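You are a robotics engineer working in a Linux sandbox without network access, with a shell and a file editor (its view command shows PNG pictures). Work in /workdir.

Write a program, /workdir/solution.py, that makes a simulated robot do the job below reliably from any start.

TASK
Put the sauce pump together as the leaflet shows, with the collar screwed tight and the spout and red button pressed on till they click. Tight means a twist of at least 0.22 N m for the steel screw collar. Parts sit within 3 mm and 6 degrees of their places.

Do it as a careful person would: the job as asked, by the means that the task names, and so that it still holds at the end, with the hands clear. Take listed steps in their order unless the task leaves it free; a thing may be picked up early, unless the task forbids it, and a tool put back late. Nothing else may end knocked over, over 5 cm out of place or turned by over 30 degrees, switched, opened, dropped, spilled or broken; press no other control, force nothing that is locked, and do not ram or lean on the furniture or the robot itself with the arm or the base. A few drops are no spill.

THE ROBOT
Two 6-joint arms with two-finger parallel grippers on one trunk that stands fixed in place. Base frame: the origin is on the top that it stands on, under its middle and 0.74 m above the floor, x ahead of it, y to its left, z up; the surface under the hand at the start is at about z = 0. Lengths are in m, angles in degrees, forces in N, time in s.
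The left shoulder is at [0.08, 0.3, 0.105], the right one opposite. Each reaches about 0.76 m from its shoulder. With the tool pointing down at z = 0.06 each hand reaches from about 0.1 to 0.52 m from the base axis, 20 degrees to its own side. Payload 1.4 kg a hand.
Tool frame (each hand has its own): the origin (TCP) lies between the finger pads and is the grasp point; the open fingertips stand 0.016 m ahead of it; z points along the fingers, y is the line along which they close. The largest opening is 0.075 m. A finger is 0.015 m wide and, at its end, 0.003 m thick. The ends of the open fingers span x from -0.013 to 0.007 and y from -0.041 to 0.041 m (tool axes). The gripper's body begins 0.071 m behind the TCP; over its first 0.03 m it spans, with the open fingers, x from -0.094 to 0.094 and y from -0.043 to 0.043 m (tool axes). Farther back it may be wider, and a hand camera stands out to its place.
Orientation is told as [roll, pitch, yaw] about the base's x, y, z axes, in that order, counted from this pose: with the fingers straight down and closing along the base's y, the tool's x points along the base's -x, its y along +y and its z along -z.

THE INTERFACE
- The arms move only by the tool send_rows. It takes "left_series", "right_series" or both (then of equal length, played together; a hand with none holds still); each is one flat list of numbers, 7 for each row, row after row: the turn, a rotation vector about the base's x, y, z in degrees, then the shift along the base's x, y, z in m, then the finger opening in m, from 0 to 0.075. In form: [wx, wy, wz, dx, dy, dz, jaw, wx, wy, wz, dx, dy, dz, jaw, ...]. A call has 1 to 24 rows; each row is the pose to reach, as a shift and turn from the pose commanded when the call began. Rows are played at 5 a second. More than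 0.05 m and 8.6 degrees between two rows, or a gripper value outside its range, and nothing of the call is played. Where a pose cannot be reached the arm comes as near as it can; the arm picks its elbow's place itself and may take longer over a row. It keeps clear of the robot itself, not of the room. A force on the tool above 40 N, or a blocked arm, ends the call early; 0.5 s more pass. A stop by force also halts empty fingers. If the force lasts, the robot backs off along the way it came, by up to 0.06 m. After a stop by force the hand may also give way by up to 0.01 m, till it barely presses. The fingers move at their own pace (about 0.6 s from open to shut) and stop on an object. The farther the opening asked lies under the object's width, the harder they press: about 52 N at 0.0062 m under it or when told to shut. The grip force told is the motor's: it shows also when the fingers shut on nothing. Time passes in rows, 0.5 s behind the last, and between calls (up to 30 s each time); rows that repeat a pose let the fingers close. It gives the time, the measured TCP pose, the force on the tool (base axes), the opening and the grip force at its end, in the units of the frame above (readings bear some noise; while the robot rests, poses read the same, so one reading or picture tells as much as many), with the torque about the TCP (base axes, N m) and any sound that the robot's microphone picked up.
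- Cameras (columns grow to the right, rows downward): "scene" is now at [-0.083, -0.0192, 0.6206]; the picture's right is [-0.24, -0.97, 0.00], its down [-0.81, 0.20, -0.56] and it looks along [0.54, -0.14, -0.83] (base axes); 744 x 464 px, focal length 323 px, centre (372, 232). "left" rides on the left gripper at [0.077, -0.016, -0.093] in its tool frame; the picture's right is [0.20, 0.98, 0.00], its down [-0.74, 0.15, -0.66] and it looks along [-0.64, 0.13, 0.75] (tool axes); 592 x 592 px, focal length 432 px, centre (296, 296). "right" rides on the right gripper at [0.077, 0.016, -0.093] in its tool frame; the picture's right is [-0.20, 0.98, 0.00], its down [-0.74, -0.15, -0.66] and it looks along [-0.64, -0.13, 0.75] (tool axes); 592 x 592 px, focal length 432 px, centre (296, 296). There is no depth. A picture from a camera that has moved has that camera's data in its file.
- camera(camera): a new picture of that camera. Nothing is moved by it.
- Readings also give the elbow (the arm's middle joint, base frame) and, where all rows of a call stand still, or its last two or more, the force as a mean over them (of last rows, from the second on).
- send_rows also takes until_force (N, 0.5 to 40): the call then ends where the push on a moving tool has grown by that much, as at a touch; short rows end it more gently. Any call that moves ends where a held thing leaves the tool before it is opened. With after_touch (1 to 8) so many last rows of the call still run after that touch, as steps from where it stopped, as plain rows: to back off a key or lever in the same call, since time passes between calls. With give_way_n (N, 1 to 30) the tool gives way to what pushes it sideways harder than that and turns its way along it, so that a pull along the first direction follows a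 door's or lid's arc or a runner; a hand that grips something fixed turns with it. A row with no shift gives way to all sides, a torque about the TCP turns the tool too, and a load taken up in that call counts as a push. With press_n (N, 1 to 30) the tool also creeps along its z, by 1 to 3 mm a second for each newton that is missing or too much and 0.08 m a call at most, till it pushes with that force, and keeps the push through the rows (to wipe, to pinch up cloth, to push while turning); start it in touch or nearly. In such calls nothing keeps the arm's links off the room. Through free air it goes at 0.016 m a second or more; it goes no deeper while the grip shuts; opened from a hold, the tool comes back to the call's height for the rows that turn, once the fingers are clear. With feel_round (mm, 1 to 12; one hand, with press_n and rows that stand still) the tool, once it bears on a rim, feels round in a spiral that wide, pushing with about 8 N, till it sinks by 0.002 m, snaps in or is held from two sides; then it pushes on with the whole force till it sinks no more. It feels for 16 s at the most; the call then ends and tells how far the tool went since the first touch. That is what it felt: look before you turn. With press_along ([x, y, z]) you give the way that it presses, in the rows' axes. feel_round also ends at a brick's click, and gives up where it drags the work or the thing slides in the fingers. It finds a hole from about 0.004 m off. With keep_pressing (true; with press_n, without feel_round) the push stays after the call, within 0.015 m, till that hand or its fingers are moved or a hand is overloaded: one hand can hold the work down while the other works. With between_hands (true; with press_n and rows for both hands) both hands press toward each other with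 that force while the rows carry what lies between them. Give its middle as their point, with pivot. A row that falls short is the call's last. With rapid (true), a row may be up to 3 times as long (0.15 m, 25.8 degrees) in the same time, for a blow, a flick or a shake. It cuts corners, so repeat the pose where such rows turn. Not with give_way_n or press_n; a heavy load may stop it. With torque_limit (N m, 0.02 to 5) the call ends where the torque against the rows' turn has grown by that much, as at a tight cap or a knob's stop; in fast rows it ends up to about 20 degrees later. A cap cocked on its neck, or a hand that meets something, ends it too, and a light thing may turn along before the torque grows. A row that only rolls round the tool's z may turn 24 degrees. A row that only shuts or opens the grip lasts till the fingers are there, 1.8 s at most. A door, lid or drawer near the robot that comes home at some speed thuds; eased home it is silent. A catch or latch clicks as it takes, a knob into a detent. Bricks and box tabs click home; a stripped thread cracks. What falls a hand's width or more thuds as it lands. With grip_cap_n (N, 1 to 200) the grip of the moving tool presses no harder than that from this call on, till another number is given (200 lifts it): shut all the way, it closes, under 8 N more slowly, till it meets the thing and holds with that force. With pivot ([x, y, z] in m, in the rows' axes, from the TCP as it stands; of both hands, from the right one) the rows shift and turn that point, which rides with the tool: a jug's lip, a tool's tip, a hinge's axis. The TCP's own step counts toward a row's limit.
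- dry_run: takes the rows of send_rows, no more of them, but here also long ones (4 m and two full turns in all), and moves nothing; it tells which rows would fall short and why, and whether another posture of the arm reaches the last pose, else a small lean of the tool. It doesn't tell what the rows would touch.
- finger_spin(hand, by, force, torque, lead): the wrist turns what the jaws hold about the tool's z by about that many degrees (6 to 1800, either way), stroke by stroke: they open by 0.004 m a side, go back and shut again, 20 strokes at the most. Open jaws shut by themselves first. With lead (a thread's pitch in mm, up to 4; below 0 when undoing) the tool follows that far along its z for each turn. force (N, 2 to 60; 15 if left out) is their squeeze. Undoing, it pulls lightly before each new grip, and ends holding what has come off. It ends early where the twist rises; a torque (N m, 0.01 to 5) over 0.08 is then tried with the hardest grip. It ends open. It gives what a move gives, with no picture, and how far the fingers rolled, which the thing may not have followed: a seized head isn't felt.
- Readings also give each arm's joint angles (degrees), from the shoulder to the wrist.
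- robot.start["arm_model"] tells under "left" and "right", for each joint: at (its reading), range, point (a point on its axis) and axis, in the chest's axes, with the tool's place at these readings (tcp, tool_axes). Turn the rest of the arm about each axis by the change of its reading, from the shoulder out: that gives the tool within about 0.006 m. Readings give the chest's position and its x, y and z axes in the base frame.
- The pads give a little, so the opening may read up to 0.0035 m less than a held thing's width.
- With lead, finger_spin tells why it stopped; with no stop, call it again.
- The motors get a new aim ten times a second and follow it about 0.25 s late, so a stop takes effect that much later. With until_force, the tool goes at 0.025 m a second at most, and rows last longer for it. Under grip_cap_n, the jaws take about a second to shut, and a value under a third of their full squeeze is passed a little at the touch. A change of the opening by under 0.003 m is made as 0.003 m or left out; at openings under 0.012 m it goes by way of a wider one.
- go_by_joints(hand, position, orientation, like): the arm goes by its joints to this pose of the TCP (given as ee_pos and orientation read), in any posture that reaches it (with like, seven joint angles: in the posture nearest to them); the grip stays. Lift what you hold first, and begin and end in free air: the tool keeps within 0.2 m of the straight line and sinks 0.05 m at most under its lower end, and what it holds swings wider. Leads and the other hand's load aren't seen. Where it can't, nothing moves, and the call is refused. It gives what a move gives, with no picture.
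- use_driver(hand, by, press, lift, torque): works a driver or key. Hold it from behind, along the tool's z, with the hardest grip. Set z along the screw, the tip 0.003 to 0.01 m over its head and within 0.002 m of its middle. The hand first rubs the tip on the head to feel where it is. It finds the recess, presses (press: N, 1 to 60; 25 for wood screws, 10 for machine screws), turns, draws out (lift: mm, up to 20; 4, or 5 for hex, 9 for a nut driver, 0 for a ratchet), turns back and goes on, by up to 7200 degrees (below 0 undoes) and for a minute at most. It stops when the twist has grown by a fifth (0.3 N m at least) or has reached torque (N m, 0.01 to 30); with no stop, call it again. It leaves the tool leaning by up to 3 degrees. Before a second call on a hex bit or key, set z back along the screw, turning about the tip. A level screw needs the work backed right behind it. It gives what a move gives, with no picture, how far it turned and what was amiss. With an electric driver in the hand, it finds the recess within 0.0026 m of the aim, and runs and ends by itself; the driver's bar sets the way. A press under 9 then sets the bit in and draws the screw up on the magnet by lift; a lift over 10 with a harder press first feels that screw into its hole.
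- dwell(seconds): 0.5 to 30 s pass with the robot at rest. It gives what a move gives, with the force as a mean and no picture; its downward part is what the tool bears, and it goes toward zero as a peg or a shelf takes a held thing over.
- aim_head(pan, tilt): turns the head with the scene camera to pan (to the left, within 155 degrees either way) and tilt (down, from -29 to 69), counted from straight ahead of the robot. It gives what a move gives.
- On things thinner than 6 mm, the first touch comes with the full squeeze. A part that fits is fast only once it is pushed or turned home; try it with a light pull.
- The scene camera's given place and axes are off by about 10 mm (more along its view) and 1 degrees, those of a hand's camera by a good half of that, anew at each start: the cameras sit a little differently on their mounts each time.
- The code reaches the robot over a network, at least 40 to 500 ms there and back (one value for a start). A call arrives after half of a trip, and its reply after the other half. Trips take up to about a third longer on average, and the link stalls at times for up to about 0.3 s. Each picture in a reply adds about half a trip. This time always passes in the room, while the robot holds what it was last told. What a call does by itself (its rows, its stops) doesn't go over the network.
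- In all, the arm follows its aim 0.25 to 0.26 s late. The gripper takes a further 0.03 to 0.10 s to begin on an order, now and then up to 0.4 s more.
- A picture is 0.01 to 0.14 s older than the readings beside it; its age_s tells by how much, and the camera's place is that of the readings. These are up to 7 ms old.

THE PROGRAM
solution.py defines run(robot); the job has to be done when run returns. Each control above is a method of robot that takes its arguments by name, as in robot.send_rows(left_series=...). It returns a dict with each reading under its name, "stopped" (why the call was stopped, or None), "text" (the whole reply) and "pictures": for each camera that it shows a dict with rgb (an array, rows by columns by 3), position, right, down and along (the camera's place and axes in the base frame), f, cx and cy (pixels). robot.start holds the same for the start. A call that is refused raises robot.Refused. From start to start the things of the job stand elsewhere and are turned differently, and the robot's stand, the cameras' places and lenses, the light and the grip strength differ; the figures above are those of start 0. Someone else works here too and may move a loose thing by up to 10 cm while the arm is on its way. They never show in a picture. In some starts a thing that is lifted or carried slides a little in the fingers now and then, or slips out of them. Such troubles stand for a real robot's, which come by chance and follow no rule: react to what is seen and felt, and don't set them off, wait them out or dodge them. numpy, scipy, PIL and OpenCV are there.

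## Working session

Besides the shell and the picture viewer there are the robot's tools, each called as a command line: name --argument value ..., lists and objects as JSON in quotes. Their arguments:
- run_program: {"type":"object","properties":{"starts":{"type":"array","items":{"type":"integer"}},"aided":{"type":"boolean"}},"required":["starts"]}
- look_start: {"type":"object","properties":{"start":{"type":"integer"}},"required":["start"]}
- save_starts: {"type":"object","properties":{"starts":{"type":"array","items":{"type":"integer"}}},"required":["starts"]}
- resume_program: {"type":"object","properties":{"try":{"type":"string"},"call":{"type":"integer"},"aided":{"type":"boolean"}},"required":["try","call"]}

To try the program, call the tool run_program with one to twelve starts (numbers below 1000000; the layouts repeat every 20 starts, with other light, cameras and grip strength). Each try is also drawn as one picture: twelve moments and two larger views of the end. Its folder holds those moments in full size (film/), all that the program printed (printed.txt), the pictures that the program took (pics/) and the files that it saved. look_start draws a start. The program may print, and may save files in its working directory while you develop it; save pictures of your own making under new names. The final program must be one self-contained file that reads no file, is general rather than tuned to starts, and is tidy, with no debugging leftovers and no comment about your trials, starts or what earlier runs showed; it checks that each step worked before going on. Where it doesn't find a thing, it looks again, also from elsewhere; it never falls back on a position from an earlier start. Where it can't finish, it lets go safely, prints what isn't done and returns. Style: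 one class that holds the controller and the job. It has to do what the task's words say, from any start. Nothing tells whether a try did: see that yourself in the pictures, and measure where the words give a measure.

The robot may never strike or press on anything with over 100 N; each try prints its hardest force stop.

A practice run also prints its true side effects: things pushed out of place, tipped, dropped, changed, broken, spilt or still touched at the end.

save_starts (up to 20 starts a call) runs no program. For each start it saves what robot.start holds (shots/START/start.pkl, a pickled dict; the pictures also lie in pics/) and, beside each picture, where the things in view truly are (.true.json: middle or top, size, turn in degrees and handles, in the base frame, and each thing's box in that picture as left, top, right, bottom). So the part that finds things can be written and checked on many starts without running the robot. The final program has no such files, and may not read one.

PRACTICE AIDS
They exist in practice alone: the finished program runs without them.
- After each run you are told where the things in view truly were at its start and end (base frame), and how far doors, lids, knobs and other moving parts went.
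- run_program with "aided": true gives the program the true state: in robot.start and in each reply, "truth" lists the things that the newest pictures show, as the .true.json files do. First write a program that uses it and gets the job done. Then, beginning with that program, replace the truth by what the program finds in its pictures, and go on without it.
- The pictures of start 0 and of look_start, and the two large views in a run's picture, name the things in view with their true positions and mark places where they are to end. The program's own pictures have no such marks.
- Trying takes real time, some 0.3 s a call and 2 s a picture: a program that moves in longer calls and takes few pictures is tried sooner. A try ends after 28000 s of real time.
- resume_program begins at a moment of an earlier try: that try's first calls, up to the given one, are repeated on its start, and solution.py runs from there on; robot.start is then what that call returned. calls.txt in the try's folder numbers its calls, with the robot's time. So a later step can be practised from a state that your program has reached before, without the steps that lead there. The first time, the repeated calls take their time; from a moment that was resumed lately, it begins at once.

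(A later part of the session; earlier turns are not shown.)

```bash
cd /workdir && ls && wc -l src/*.py exp/lib.py dev.py && cat src/a_geom.py
```

```text
__pycache__
build.py
cams.pkl
cams2.pkl
core.py
data.py
dev.py
devlog.py
dv.sh
ed.py
exp
exp0.py
fing.pkl
fing.py
kin.py
lg.py
mk.sh
mont.py
pics
rp.py
runs
sh.pkl
sh.py
shots
solution.py
src
start0
t1.py
t2.py
t3.py
t4.py
t5.py
t6.py
t7.py
t_cal.py
t_find.py
t_mount.py
t_plan.py
t_servo.py
t_slip.py
t_x.py
tr.py
v
vis0.py
viz.py
  383 src/a_geom.py
  383 src/b_vision.py
  142 src/c_motion.py
  250 src/d_see.py
  134 src/e_plan.py
  174 src/f_job.py
   41 exp/lib.py
   28 dev.py
 1535 total
"""Put a sauce pump together with two arms: jar, lid, barrel, ball, spring, piston, collar, spout, button.

Things are found by fitting their known shapes to the edges in the pictures. The same fits calibrate
the arms, and steer each part over its place while the idle hand watches from the side.
Poses are 4 x 4 matrices, lengths are in m and angles in degrees.
"""
from collections import namedtuple
from functools import lru_cache
from itertools import islice, product
from types import SimpleNamespace

import cv2
import numpy as np
from numpy.linalg import inv, norm
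from scipy.optimize import least_squares
from scipy.spatial.distance import cdist
from scipy.spatial.transform import Rotation

X, Y, Z = np.eye(3)
SIDE = {"left": 1, "right": -1}
OTHER = {"left": "right", "right": "left"}


# ---------------------------------------------------------------------------------------------- poses

def unit(v):
    return np.asarray(v, float) / (norm(v, axis=-1, keepdims=True) + 1e-12)


def pose(place=(0, 0, 0), turn=np.eye(3)):
    """A pose, or a stack of them, from a place and a rotation matrix."""
    place, turn = np.asarray(place, float), np.asarray(turn, float)
    out = np.zeros(np.broadcast_shapes(place.shape[:-1], turn.shape[:-2]) + (4, 4))
    out[..., :3, :3], out[..., :3, 3], out[..., 3, 3] = turn, place, 1
    return out


def spin(axis, degrees):
    """The rotation about an axis by an angle, or a stack of them."""
    x, y, z = unit(axis)
    cross = np.array([[0, -z, y], [z, 0, -x], [-y, x, 0]])
    angle = np.radians(degrees)[..., None, None]
    return np.eye(3) + np.sin(angle) * cross + (1 - np.cos(angle)) * (cross @ cross)


def turned(axis, degrees):
    return pose(turn=spin(axis, degrees))


def turn_of(vector):
    return Rotation.from_rotvec(vector, degrees=True).as_matrix()


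def vector_of(turn):
    return Rotation.from_matrix(turn[..., :3, :3]).as_rotvec(degrees=True)


def carry(frame, points):
    """Points given in a frame, or in each of a stack of frames, as seen from outside."""
    points = np.asarray(points, float)
    origin = frame[..., :3, 3] if points.ndim == 1 else frame[..., None, :3, 3]
    return points @ np.swapaxes(frame[..., :3, :3], -1, -2) + origin


def nudged(frame, step, pivot=(0, 0, 0)):
    """The frame shifted by step[:3] and turned by step[3:] about one of its points, in the outer axes."""
    centre = carry(frame, pivot)
    return pose(centre + step[..., :3], turn_of(step[..., 3:])) @ pose(-centre) @ frame


def between(first, last, share):
    """The poses at these shares of the straight way from one pose to another."""
    share = np.asarray(share, float)
    twist = vector_of(last[:3, :3] @ first[:3, :3].T)
    return pose(first[:3, 3] + share[..., None] * (last - first)[:3, 3], spin(twist, share * norm(twist)) @ first[:3, :3])


def bearing(direction):
    return np.degrees(np.arctan2(direction[..., 1], direction[..., 0]))


def slant(frame):
    return np.degrees(np.arccos(np.clip(frame[..., 2, 2], -1, 1)))


def wrapped(degrees, period=360):
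    return (degrees + period / 2) % period - period / 2


def tool_turn(azimuth, lean):
    """The tool's axes when its fingers point down, leaning towards an azimuth with the camera behind."""
    return spin(Z, np.asarray(azimuth, float)) @ spin(Y, -np.asarray(lean, float)) @ np.diag([-1., 1, -1])


# ----------------------------------------------------------------------------------------------- arms

UPPER_ARM, FOREARM, FOREARM_RISE, WRIST = 0.264, 0.245, 0.060, 0.074
SHOULDER = np.array([0.02, 0, 0.105])
TOOL = pose((0.1663, 0, -0.0441), spin(Y, 90))
JOINT_LOW = np.array([-140, -86, -66, -86, -80, -115.])
JOINT_HIGH = np.array([140, 116, 83, 86, 80, 115.])


def arm_foot(hand):
    return np.array([0.06, 0.3 * SIDE[hand], 0])


def forward(joints):
    """The tool's pose, and the places of shoulder, elbow and the two wrist joints, from the arm's foot."""
    q = np.asarray(joints, float)
    shoulder = turned(Z, q[..., 0]) @ pose(SHOULDER, spin(Y, q[..., 1]))
    elbow = shoulder @ pose(UPPER_ARM * Z, spin(Y, q[..., 2]))
    wrist = elbow @ pose((FOREARM, 0, FOREARM_RISE), spin(Y, q[..., 3]))
    hand = wrist @ pose(WRIST * X, spin(Z, q[..., 4]) @ spin(X, q[..., 5]))
    return hand @ TOOL, np.stack([link[..., :3, 3] for link in (shoulder, elbow, wrist, hand)], -2)


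def inverse(tool):
    """The joint angles for a tool pose given from the arm's foot; NaN where it is too far."""
    hand = tool @ inv(TOOL)
    swing = bearing(hand[..., :3, 3])
    hand = turned(Z, -swing) @ hand
    pitch = np.arctan2(-hand[..., 2, 0], hand[..., 0, 0])
    yaw = np.arcsin(np.clip(hand[..., 1, 0], -1, 1))
    roll = np.arctan2(-hand[..., 1, 2], hand[..., 1, 1])
    out = hand[..., 0, 3] - WRIST * np.cos(pitch) - SHOULDER[0]
    up = hand[..., 2, 3] + WRIST * np.sin(pitch) - SHOULDER[2]
    length = np.hypot(FOREARM, FOREARM_RISE)
    cosine = (out ** 2 + up ** 2 - UPPER_ARM ** 2 - length ** 2) / (2 * UPPER_ARM * length)
    bend = np.arccos(np.where(np.abs(cosine) < 1, cosine, np.nan))
    shoulder = np.arctan2(out, up) - np.arctan2(length * np.sin(bend), UPPER_ARM + length * np.cos(bend))
    elbow = bend - np.arctan2(FOREARM, FOREARM_RISE)
    angles = np.degrees([shoulder, elbow, pitch - shoulder - elbow, yaw, roll])
    return np.stack([swing, *wrapped(angles)], -1)


def joint_room(joints):
    """Degrees left to the nearest end of a joint's range; negative where the pose is out of reach."""
    return np.nan_to_num(np.minimum(joints - JOINT_LOW, JOINT_HIGH - joints).min(-1), nan=-99)


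def joint_way(stops, step):
    """Joint angles along straight legs between the stops, so close that the tool goes a step at the most."""
    way = [np.array(stops[:1])]
    for first, last in zip(stops, stops[1:]):
        tools = forward(np.linspace(first, last, 11))[0]
        shift = norm(np.diff(tools[:, :3, 3], axis=0), axis=1).max()
        turn = norm(vector_of(tools[1:] @ inv(tools[:-1])), axis=1).max()
        way.append(np.linspace(first, last, 2 + int(10 * max(shift, turn / 200) / step))[1:])
    return np.vstack(way)


OPEN = 0.075
# Cross-sections of a finger from its tip back: z, highest x, lowest x, inner y, outer y.
FINGER = np.array([[16, 6.3, -4.2, 0.3, 3.1], [8, 7.2, -10.6, 0, 3.9], [-3, 6.9, -20.4, 0.3, 6], [-15, 7.6, -31, 1, 8.1],
                   [-30, 7.4, -44.1, 1.8, 14.7], [-45, 7.5, -56, 2.4, 20.9], [-60, 7.6, -68, 3, 26.6],
                   [-71, 7.6, -80, 3, 28]]) / 1000


def finger_corners(opening):
    """The corners of both fingers' cross-sections in the tool frame: finger, section, corner, xyz."""
    return np.array([[[(row[i], side * (opening / 2 + row[j]), row[0]) for i in (1, 2) for j in (3, 4)]
                      for row in FINGER] for side in (1, -1)])


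def beads(first, last, count, radius):
    return np.c_[np.linspace(first, last, count), np.full(count, radius)]


def body_beads(hand):
    """Spheres (x, y, z, radius) that wrap the gripper's body and its camera, in the tool frame."""
    camera = (0.084, -0.017 * SIDE[hand], -0.101)
    plate = [beads((-0.081, y, -0.086), (0, y, -0.086), 5, 0.016) for y in (-0.031, 0, 0.031)]
    return np.vstack([*plate, beads(camera, camera, 1, 0.017), beads((-0.01, 0, -0.125), camera, 8, 0.008),
                      beads((-0.044, 0, -0.115), (-0.044, 0, -0.166), 3, 0.037)])


def finger_points(opening):
    """Points on both fingers, in the tool frame."""
    corners = finger_corners(opening)
    edges = np.concatenate([corners, (corners[:, 1:] + corners[:, :-1]) / 2], 1)
    faces = [edges[:, 2:, :2] * share + edges[:, 2:, 2:] * (1 - share) for share in (1 / 3, 2 / 3)]
    return np.vstack([points.reshape(-1, 3) for points in (edges, *faces)])


def thinned(radii):
    """Which spheres to keep for a rough test: all that have a size, and a third of the bare points."""
    return (radii > 0) | (np.arange(len(radii)) % 3 == 0)


def link_beads(places):
    """Spheres that wrap an arm's links, from the places of its joints."""
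    foot = places[..., :1, :] * (1, 1, 0)
    ends = np.concatenate([foot, places], -2)
    parts = [np.linspace(ends[..., k, :], ends[..., k + 1, :], count, axis=-2) for k, count in enumerate((3, 8, 8, 3))]
    centres = np.concatenate(parts, -2)
    radii = np.r_[np.full(4, 0.055), np.full(len(centres.swapaxes(0, -2)) - 4, 0.04)]
    return np.concatenate([centres, 0 * centres[..., :1] + radii[:, None]], -1)


# --------------------------------------------------------------------------------------------- things

# A piece is a rounded rectangle (half sides a and b, grown by radius) drawn out from low to high along z.
Piece = namedtuple("Piece", "radius low high bore a b frame", defaults=(0, 0, 0, None))
BOARD_TOP = 0.012
SHAPES = {
    "board": (Piece(0.001, 0, 0.0114, 0, 0.129, 0.379),),
    "leaflet": (Piece(0.001, -0.001, 0, 0, 0.149, 0.209, pose((0.0748, 0, 0.137), spin(Y, -60))),),
    "jar": (Piece(0.012, 0.002, 0.112, 0.0095, 0.048, 0.038),),
    "lid": (Piece(0.0085, 0.0005, 0.009, 0, 0.048, 0.038), Piece(0.0197, 0.012, 0.0338, 0.0155),
            Piece(0.014, 0.0092, 0.0118, 0, 0.048, 0.038)),
    "barrel": (Piece(0.015, 0.0008, 0.099), Piece(0.019, 0.0985, 0.105, 0.0124)),
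    "rest": (Piece(0.02, 0.0005, 0.0103),),
    "ball": (Piece(0.008, 0, 0.016),),
    "spring": (Piece(0.0116, 0.0003, 0.0543),),
    "piston": (Piece(0.0119, 0.0007, 0.0145), Piece(0.0058, 0.0145, 0.0795)),
    "collar": (Piece(0.0245, 0.0007, 0.0248), Piece(0.023, 0.025, 0.026, 0.0064)),
    "spout": (Piece(0.016, 0.0008, 0.0257), Piece(0.0045, 0.026, 0.0337),
              Piece(0.0045, 0.015, 0.062, frame=pose((0, 0, 0.02), spin(X, 90))),
              Piece(0.0045, 0, 0.018, frame=pose((0, -0.062, 0.02), spin(X, 135)))),
    "button": (Piece(0.02, 0.0008, 0.012), Piece(0.017, 0.0149, 0.015)),
}


# How each part is handled, in the order of the leaflet. seat is the height of its foot over the jar's when it is in
# place. pinch is the height on the part that is gripped, depth how far ahead of the TCP that lies.
Part = namedtuple("Part", "base seat width pinch depth lean")
PARTS = {
    "jar": Part("board", 0, 0.0025, 0.096, 0.004, 20),
    "lid": Part("jar", 0.104, 0.0394, 0.0255, 0.007, 25),
    "barrel": Part("lid", 0.041, 0.038, 0.102, 0.008, 35),
    "ball": Part("barrel", 0.047, 0.016, 0.008, 0.0115, 25),
    "spring": Part("barrel", 0.063, 0.024, 0.042, 0.004, 35),
    "piston": Part("barrel", 0.118, 0.0116, 0.063, 0.002, 35),
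    "collar": Part("piston", 0.125, 0.049, 0.0145, 0.007, 30),
    "spout": Part("piston", 0.185, 0.032, 0.0145, 0.007, 35),
    "button": Part("spout", 0.212, 0.04, 0.01, 0.0105, 35),
}
PERIOD = {"jar": 180, "lid": 180, "spout": 360}  # the turn after which a thing that isn't round looks the same
SLENDER = ("barrel", "spring", "piston")


def hold(name, azimuth, lean, depth=None):
    """The tool's pose in the frame of a part that it grips."""
    depth = PARTS[name].depth if depth is None else depth
    return pose(Z * PARTS[name].pinch, tool_turn(azimuth, lean)) @ pose(-np.multiply.outer(depth, Z))


@lru_cache(maxsize=16)
def holds(name):
    """All holds of a part, by azimuth and kind, and how well each kind suits it. The jar is held by a wall."""
    part = PARTS[name]
    leans = np.arange(-110, 111, 10) + part.lean % 10 if name in SLENDER else np.arange(-10, 61, 5)
    leans, depths = np.array(list(product(leans, sorted({part.depth, 0.0115 if name in SLENDER else part.depth})))).T
    liking = 1 - np.abs(leans - part.lean) / 200 - (depths - part.depth) * 10
    if name == "jar":
        walls = [turned(Z, 90 * k) @ pose((0.0488, 0.0588)[k % 2] * Y) for k in range(4)]
        return np.array([wall @ hold(name, azimuth, leans) for wall in walls for azimuth in (0, 180)]), liking
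    grid = hold(name, np.arange(0, 360, 10)[:, None], leans, depths)
    return grid, liking * (distance(name, carry(grid, finger_points(part.width + 0.006))).min(-1) > 0)


def gape(name):
    return min(PARTS[name].width + 0.03, OPEN)


def entry(name):
    """The height of a part's foot over the jar's when it is level with the top of its base."""
    return PARTS[PARTS[name].base].seat + 2 * middle(PARTS[name].base)[2]


def release_height(name, held):
    """The height of a part's foot at which it is let go: in its seat, or with the fingers just over its base."""
    tips = carry(held, finger_points(PARTS[name].width))[..., 2].min(-1)
    return np.maximum(PARTS[name].seat, (entry(name) + 0.004 - tips) * (name in ("ball", *SLENDER)))


def alike(name, frame):
    """A thing's pose, and for the spring also the one with its ends swapped."""
    return [frame, frame @ pose(2 * middle(name), spin(X, 180))] if name == "spring" else [frame]


def middle(name):
    return Z * max(piece.high for piece in SHAPES[name][:2]) / 2


def within(piece, points):
    return points if piece.frame is None else (points - piece.frame[:3, 3]) @ piece.frame[:3, :3]


def without(piece, points):
    return points if piece.frame is None else carry(piece.frame, points)


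@lru_cache(maxsize=4096)
def rim(radius, a, b, step):
    """Points about a step apart round a rounded rectangle, and the outward normals there."""
    count = max(3, int(np.pi / 2 * radius / step))
    points, normals = [], []
    for k, (sx, sy) in enumerate(((1, 1), (-1, 1), (-1, -1), (1, -1))):
        angle = (k + (np.arange(count) + 0.5) / count) * np.pi / 2
        normals.append(np.c_[np.cos(angle), np.sin(angle)])
        points.append(normals[-1] * radius + (sx * a, sy * b))
        half, out = (a, b)[k % 2], np.array(((0, 1), (-1, 0), (0, -1), (1, 0))[k], float)
        along = np.linspace(-half, half, 2 * int(2 * half / step) + 1)[1::2]
        normals.append(np.tile(out, (len(along), 1)))
        points.append(out * ((b, a)[k % 2] + radius) + along[:, None] * np.abs(out[::-1]))
    return np.vstack(points), np.vstack(normals)


def at_height(points, height):
    return np.column_stack([points, np.full(len(points), height)])


@lru_cache(maxsize=64)
def skin(name):
    """Points on a thing's surface, one array for each piece."""
    out = []
    for piece in SHAPES[name]:
        ring = rim(piece.radius, piece.a, piece.b, 0.006 + piece.b / 8)[0]
        heights = np.linspace(piece.low, piece.high, 2 + int((piece.high - piece.low) / 0.012))
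        out.append(without(piece, np.vstack([at_height(ring, height) for height in heights])))
    return out


@lru_cache(maxsize=64)
def core(name):
    """Points well inside a thing."""
    out = []
    for piece in SHAPES[name]:
        ring = rim(piece.radius, piece.a, piece.b, 0.012 + piece.b / 3)[0] * 0.7
        heights = np.linspace(piece.low, piece.high, 3 + int((piece.high - piece.low) / 0.015))[1:-1]
        out += [without(piece, at_height(ring, height)) for height in heights]
    return np.vstack(out)


@lru_cache(maxsize=64)
def size(name):
    return norm(np.vstack(skin(name)) - middle(name), axis=1).max()


def distance(name, points, hollow=False):
    """The signed distance from points, given in a thing's frame, to the thing."""
    out = np.inf
    for piece in SHAPES[name]:
        local = within(piece, points)
        x, y = np.abs(local[..., 0]) - piece.a, np.abs(local[..., 1]) - piece.b
        core = np.hypot(np.maximum(x, 0), np.maximum(y, 0)) + np.minimum(np.maximum(x, y), 0)
        side = np.maximum(core - piece.radius, piece.bore - core) if hollow else core - piece.radius
        end = np.maximum(piece.low - local[..., 2], local[..., 2] - piece.high)
        out = np.minimum(out, np.hypot(np.maximum(side, 0), np.maximum(end, 0)) + np.minimum(np.maximum(side, end), 0))
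    return out


def floor_under(board, points, inset=0):
    """The height of the board or the table under points."""
    piece, local = SHAPES["board"][0], carry(inv(board), points)
    return BOARD_TOP * (np.abs(local[..., :2]) < np.array([piece.a, piece.b]) + piece.radius - inset).all(-1)


def board_edge(board, point):
    """How far a point lies inside the board's nearest edge, and that edge's outward direction."""
    piece, local = SHAPES["board"][0], carry(inv(board), point)
    depth = np.array([piece.a, piece.b]) - np.abs(local[:2])
    k = depth.argmin()
    return depth[k], board[:3, k] * np.sign(local[k])


def same_place(name, first, second, slack=1):
    """Whether two poses of a thing are about the same, given its symmetry."""
    step = inv(first) @ second
    tip = min(slant(step), 180 - slant(step)) if name == "spring" else slant(step) * (name != "ball")
    twist = wrapped(bearing(step[:3, 0]), PERIOD[name]) if name in PERIOD else 0
    return max(norm(carry(step, middle(name)) - middle(name)) / 0.005, tip / 10, abs(twist) / 8) < slack


def lowest(name, frame):
    return carry(frame, np.vstack(skin(name)))[..., 2].min(-1) - SHAPES[name][0].low


def laid(name, frame, floor):
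    """The pose lowered or raised till the thing's lowest point is at the floor's height."""
    return pose(Z * (floor - lowest(name, frame))[..., None]) @ frame
```

```bash
cd /workdir && cat src/c_motion.py
```

```text
# ------------------------------------------------------------------------------------------ the robot

def stance(hand, swing, reach, height, lean, roll=0):
    """A tool pose told from the arm's foot; swing and roll count towards the other arm."""
    swing, roll = -SIDE[hand] * swing, -SIDE[hand] * roll
    return pose(arm_foot(hand) + spin(Z, swing) @ (reach * X) + height * Z, tool_turn(swing, lean) @ spin(Z, roll))


PARKED, TUCKED = (0, 0.26, 0.35, 53), (0, 0.15, 0.24, 35)
SURVEY = ((25, 0.22, 0.24, 27, 0), (65, 0.24, 0.23, 27, 40), (62, 0.43, 0.25, 38, 0), (45, 0.31, 0.22, 23, -40))
BACK_OFF, LIFT = pose(-0.06 * Z), pose(0.04 * Z)
WORK_PLACE = (0.28, 0)
HOVER = 0.02
NECK = 0.137 * Z
MAST = beads((0, 0, 0.03), (-0.06, 0, 0.5), 10, 0.06)
STIFFNESS = np.radians([80, 80, 80, 10, 10, 10])  # N m for each degree
FRICTION = np.array([0.1, 0.18, 0.18, 0.16, 0.16, 0.12])
LOOKOUTS = ((10, 0.16, 0.2, 12, 0), (-25, 0.22, 0.22, 20, -30), (60, 0.16, 0.2, 12, 30), (10, 0.36, 0.22, 25, 20),
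            (40, 0.42, 0.22, 28, -20))
FINDING_ORDER = ("lid", "jar", "button", "piston", "spout", "barrel", "collar", "rest", "spring")
LANDMARKS = ("board", "leaflet")
SCENE_SPREAD = np.array([0.01, 0.01, 0.015, 1, 1, 1])
ARM_SPREAD = np.array([1, 0.7, 0.7, 5, 1, 3, 0.003, 0.003, 0.003])
PLAY_SPREAD = np.array([0.001, 0.001, 0.001, 0.3, 0.3, 0.3])
DRIFT_SPREAD = np.array([0.5, 0.3, 0.3, 0.4, 0.4, 0.4, 0.002, 0.002, 0.002])
PUMP_SPREAD = np.array([0.003, 0.003, 0, 0, 0, 2])


class PumpBuilder:
    """Holds what is known of the arms and the things, and does the job."""

    def __init__(self, robot):
        self.robot, self.reading = robot, robot.start
        self.opening = dict.fromkeys(SIDE, OPEN)
        self.first_joints = {hand: self.joints(hand) for hand in SIDE}
        self.trim = {hand: np.zeros(9) for hand in SIDE}  # six joint offsets and a shift of the arm
        self.calibrated = dict(self.trim)  # the trim that suits all postures
        self.told_mount = {hand: inv(self.read_tool(hand)) @ told_pose(robot.start["pictures"][hand]) for hand in SIDE}
        self.mount = {"scene": np.eye(4), **self.told_mount}
        self.aimed = dict(self.first_joints)  # the joint readings that each arm was last sent to
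        self.heading = dict.fromkeys(SIDE, np.zeros(6))  # the way that each joint last turned
        self.things = {}  # name: pose
        self.refuted = {}  # name: poses in which a close look didn't show the thing
        self.built = []  # the names of the parts that are in their places
        self.load = None  # the hand that holds a part, its name, and its pose in the tool frame
        self.heard = ""
        self.chance = np.random.default_rng(0)

    # ---- readings and true poses

    def act(self, control, **arguments):
        self.reading = getattr(self.robot, control)(**arguments)
        self.heard += self.reading["text"]
        if self.load and self.reading[self.load.hand + "_width"] < 0.6 * self.load.width:
            hand, name, self.load = self.load.hand, self.load.name, None
            raise RuntimeError(f"the {name} slipped out of the {hand} hand")
        return self.reading["stopped"] or "out of reach" in self.reading["text"]

    def read_tool(self, hand):
        turn = Rotation.from_euler("xyz", self.reading[hand + "_orientation"], degrees=True).as_matrix()
        return pose(self.reading[hand + "_ee_pos"], turn @ tool_turn(0, 0))

    def joints(self, hand):
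        return inverse(pose(-arm_foot(hand)) @ self.read_tool(hand))

    def foot(self, hand, trim):
        """Where the arm stands, given that its joint offsets leave the start place of the tool as read."""
        first = self.first_joints[hand]
        return arm_foot(hand) + trim[..., 6:] + (forward(first)[0] - forward(first + trim[..., :6])[0])[..., :3, 3]

    def arm(self, hand, joints, step=0):
        """The true tool pose and the true places of the joints at these joint readings."""
        trim = self.trim[hand] + step
        foot, (tool, places) = self.foot(hand, trim), forward(joints + trim[..., :6])
        return pose(foot) @ tool, places + foot[..., None, :]

    def tool(self, hand):
        return self.arm(hand, self.joints(hand))[0]

    def solve(self, hand, tool):
        """The joint readings at which the tool truly has this pose."""
        return inverse(pose(-self.foot(hand, self.trim[hand])) @ tool) - self.trim[hand][:6]

    # ---- moves

    def play(self, hand, joints, touching=False, **options):
        """Go through these joint readings, one for each row. Tells whether the robot stopped early.

        In free air the rows count from where the tool has got to, which makes up for the arm's sag; in touch they
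        count from its last aim. Friction holds each joint back by a little, so one that turns round is given that more.
        """
        if np.isnan(joints).any():
            raise RuntimeError(f"the {hand} hand can't reach that far")
        joints = np.clip(joints, JOINT_LOW, JOINT_HIGH)
        joints = joint_way([self.aimed[hand] if touching else self.joints(hand), *joints, joints[-1]], 0.036)[1:]
        for first in range(0, len(joints), 24):
            start = self.aimed[hand] if touching or first else self.joints(hand)
            aims, before = np.array(joints[first:first + 24]), self.heading[hand]
            self.aimed[hand] = aims[-1].copy()
            for aim, change in zip(aims, np.diff([start, *aims], axis=0)):
                self.heading[hand] = np.where(np.abs(change) > 0.08, np.sign(change), self.heading[hand])
                aim += (self.heading[hand] - before) * FRICTION
            now, aims = forward(start)[0], forward(aims)[0]
            rows = np.c_[vector_of(aims @ inv(now)), (aims - now)[:, :3, 3], np.full(len(aims), self.opening[hand])]
            if self.act("send_rows", **{hand + "_series": rows.ravel().tolist()}, **options):
                self.heading[hand], self.aimed[hand] = np.zeros(6), self.joints(hand)
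                self.tell(hand, 'STOPPED')  # dev
                return True
        return False

    def line(self, hand, tools, step):
        """Joint readings about a step apart that take the tool along straight lines through these poses."""
        way = [tools[0]]
        for goal in tools[1:]:
            count = 1 + int(max(norm((goal - way[-1])[:3, 3]) / step, norm(vector_of(goal @ inv(way[-1]))) / 7))
            way.extend(between(way[-1], goal, np.arange(1, count + 1) / count))
        return self.solve(hand, np.array(way[1:]))

    def glide(self, hand, goal, step=0.025):
        """Move the tool in a straight line through free air."""
        return self.play(hand, self.line(hand, [self.tool(hand), goal], step))

    def press(self, hand, joints, point, forces=0, **options):
        """Go through these joint readings in touch, with one of the tool's points bearing straight down.

        The joints are springs, so each one's aim is set beyond its place by its share of the force.
        """
        places = carry(self.arm(hand, joints[:, None] + np.eye(7)[:, 1:] / 1000)[0], point)
        levers = np.degrees(places[:, :1, 2] - places[:, 1:, 2]) * 1000
        return self.play(hand, joints + levers * np.reshape(forces, (-1, 1)) / STIFFNESS, True, **options)

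    def settle(self, hand, goal, point=(0, 0, 0), within=0.0009):
        """Bring the tool to a pose, and go on correcting till one of its points is within so much of its place."""
        for _ in range(7):
            self.glide(hand, goal, 0.006)
            miss = carry(goal - self.tool(hand), point)
            self.say('   settle', miss * 1000)  # dev
            if norm(miss * (1, 1, 0.5)) < within:
                break
```

```bash
cd /workdir && cat src/e_plan.py
```

```text
    # ---- planning

    def spheres(self, hand, joints, opening, spare=()):
        """Centres and radii of spheres that wrap an arm and its load, at each of these joint readings."""
        tools, places = self.arm(hand, joints)
        rigid = [at_height(finger_points(opening), 0), body_beads(hand)]
        if self.load and self.load.hand == hand and self.load.name not in spare:
            rigid.append(at_height(carry(self.load.grip, np.vstack(skin(self.load.name))), 0))
        rigid, links = np.vstack(rigid), link_beads(places)
        return np.concatenate([carry(tools, rigid[:, :3]), links[..., :3]], -2), np.r_[rigid[:, 3], links.reshape(-1, 22, 4)[0, :, 3]]

    def gaps(self, hand, joints, opening, spare=(), other=None):
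        """At each of these joint readings, the least gap to the floor, to the things and the room, and to the robot.

        other holds the joint readings of the other arm, which is taken as parked without them.
        """
        centres, radii = self.spheres(hand, joints, opening, spare)
        own = np.c_[centres[0, -22:-19], radii[-22:-19] + 0.015]
        centres, radii = np.delete(centres, np.s_[-22:-15], 1), np.delete(radii, np.s_[-22:-15])
        floor = (centres[..., 2] - radii - floor_under(self.things["board"], centres, -0.005)).min(1)
        gap = (np.minimum(0.66 - centres[..., 0], 0.56 - centres[..., 1]) - radii).min(1)
        for name in self.things.keys() - {"board", *spare}:
            local = carry(inv(self.things[name]), centres)
            near = (norm(local - middle(name), axis=-1) < size(name) + 0.09).any(0)
            gap = np.minimum(gap, (distance(name, local[:, near], name == "jar") - radii[near]).min(1, initial=9))
        other = self.solve(OTHER[hand], stance(OTHER[hand], *PARKED)) if other is None else other
        points, sizes = self.spheres(OTHER[hand], other, OPEN)
        robot, few = np.vstack([MAST, own, np.c_[points, sizes + 0.055][thinned(sizes)]]), thinned(radii)
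        apart = (cdist(centres[:, few].reshape(-1, 3), robot[:, :3]) - robot[:, 3]).min(1)
        return np.array([floor, gap, (apart.reshape(len(centres), -1) - radii[few]).min(1)])

    def ease(self, hand, tools, opening, spare=(), other=None):
        """How easily the hand takes each of a stack of tool poses, from 0 for not at all to 1."""
        joints = self.solve(hand, tools)
        ease = ramp(joint_room(joints), 1, 16)
        if ease.any():
            floor, *gaps = self.gaps(hand, joints[ease > 0], opening, spare, other)
            ease[ease > 0] = np.minimum(ease[ease > 0], ramp(np.min(gaps, 0), 0.001, 0.014) * (floor > 0))
        return ease * (1 - np.nan_to_num(np.abs(joints[..., 4:]).sum(-1)) / 1500)

    def route(self, hand, goal):
        """Joint readings by way of which the arm gets to a tool pose clear of everything, or None."""
        ends = np.array([self.joints(hand), self.solve(hand, goal)])
        if joint_room(ends[1]) < 0:
            return None
        best = np.inf, None
        for posture, shares in product((PARKED, TUCKED), sorted(product((0, 0.2, 0.5, 1), repeat=2), key=sum)):
            rise = (self.solve(hand, stance(hand, *posture)) - ends) * (0, 1, 1, 1, 1, 0)
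            stops = [*(ends + rise * np.array(shares)[:, None]), ends[1]]
            way = joint_way([ends[0], *stops], 0.012)
            places = forward(way)[0][:, :3, 3]
            gaps = self.gaps(hand, way, self.opening[hand], other=self.joints(OTHER[hand]))
            need = np.minimum(gaps[:, :1] + 0.15 * norm(places - places[0], axis=1),
                              np.maximum(gaps[:, -1:], 0) + 0.15 * norm(places - places[-1], axis=1))
            lack = (np.minimum(need - 0.002, [[0.03], [0.03], [0.015]]) - gaps).max()
            if lack <= 0:
                return stops
            if lack < best[0] and (gaps > np.minimum(need - 0.01, [[0.012], [0.012], [0]])).all():
                best = lack, stops
        return best[1]

    def seats(self, name):
        """The poses that a part may have on the jar, at the height of the jar's foot."""
        return self.things["jar"] @ turned(Z, np.arange(0, 360, PERIOD.get(name, 10)))

    def seat_ease(self, hand, name, seats, held):
        """How easily the hand brings a part, held like this, down into each of these seats."""
        heights = np.stack(np.broadcast_arrays(entry(name) + HOVER, release_height(name, held)), -1)
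        tools = seats[..., None, :, :] @ pose(heights[..., None] * Z) @ held[..., None, :, :]
        return self.ease(hand, tools, gape(name), (name, *self.built[1:])).min(-1)

    def seating(self, hand, name):
        """How easily the hand seats a part, for each of its holds."""
        grid, liking = holds(name)
        seats = self.seats(name)[:, None, None] if name in PERIOD else self.things["jar"]
        return self.seat_ease(hand, name, seats, grid).max(0) * liking

    def handling(self, hand, name, frame):
        """How easily the hand takes a part from this pose, or sets it down there, for each of its holds."""
        grid, liking = holds(name)
        tools, spare = frame @ grid, (name, "rest") if name == "ball" else (name,)
        ease = ramp(np.abs(tools[..., 2, 1]), 0.75, 0.1) * (tools[..., 2, 2] < -0.2) * liking
        for step in (tools, tools @ BACK_OFF, LIFT @ tools):
            ease[ease > 0] = np.minimum(ease[ease > 0], self.ease(hand, step[ease > 0], gape(name), spare))
        return ease * (1 - 0.3 * ramp(norm(frame[:3, 3] - arm_foot(hand)), 0.35, 0.65))

    def grasp(self, name, frame, wishes):
        """The best way to take a part from this pose, given how well each hand's holds suit what comes next."""
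        options = []
        for hand, start in product(SIDE, alike(name, frame)):
            merit = np.minimum(wishes[hand], self.handling(hand, name, start))
            best = np.unravel_index(merit.argmax(), merit.shape)
            options.append(SimpleNamespace(merit=merit[best], hand=hand, start=start, hold=holds(name)[0][best]))
        return max(options, key=lambda option: option.merit)

    def stopovers(self, name, near):
        """Poses in which a part may be set down on free parts of the board, the best places first."""
        board = self.things["board"]
        places = carry(board, square(0.01, 32))
        places = places[floor_under(board, places, 0.065 if name == "jar" else 0.045) > 0]
        others = np.vstack([carry(frame, np.vstack(skin(other))) for other, frame in self.things.items()
                            if other not in (name, "board")])
        room = cdist(places[:, :2], others[:, :2]).min(1) - {"jar": 0.07, "lid": 0.075}.get(name, 0.025)
        score = np.minimum(room, 0.04 if name == "jar" else 0.07) * 2 - norm(places[:, :2] - near, axis=1)
        for _ in range(4):
            place = places[score.argmax()]
            score[norm(places - place, axis=1) < 0.07] = -9
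            for attitude in attitudes(name, board, place, 30):
                frame = pose(place - carry(attitude, middle(name)) * (1, 1, 0)) @ attitude
                level = slant(frame) < 1 or slant(frame) > 80
                if level and min(distance(name, carry(inv(frame), others))) > 0.008:
                    yield frame

    def plan(self, name):
        """The best way to take a part: for its seat, or else for a stopover from which it can be taken for its seat."""
        frame, seating = self.things[name], None
        best = SimpleNamespace(merit=0)
        if name != "jar":
            seating = {hand: self.seating(hand, name) for hand in SIDE}
            best = self.grasp(name, frame, seating)
            best.stopover = None
        near = WORK_PLACE if name == "jar" else (0.32, np.clip(frame[1, 3], -0.2, 0.2))
        for stopover in self.stopovers(name, near) if name != "ball" else ():
            if best.merit > 0.5:
                break
            onward = self.grasp(name, stopover, seating).merit if seating else 1
            if 0.7 * onward > best.merit:
                option = self.grasp(name, frame, {hand: self.handling(hand, name, stopover) for hand in SIDE})
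                option.merit, option.stopover = 0.7 * min(option.merit, onward), stopover
                best = max(best, option, key=lambda way: way.merit)
        if best.merit <= 0:
            raise RuntimeError(f"no hand can get at the {name}")
        return best
```

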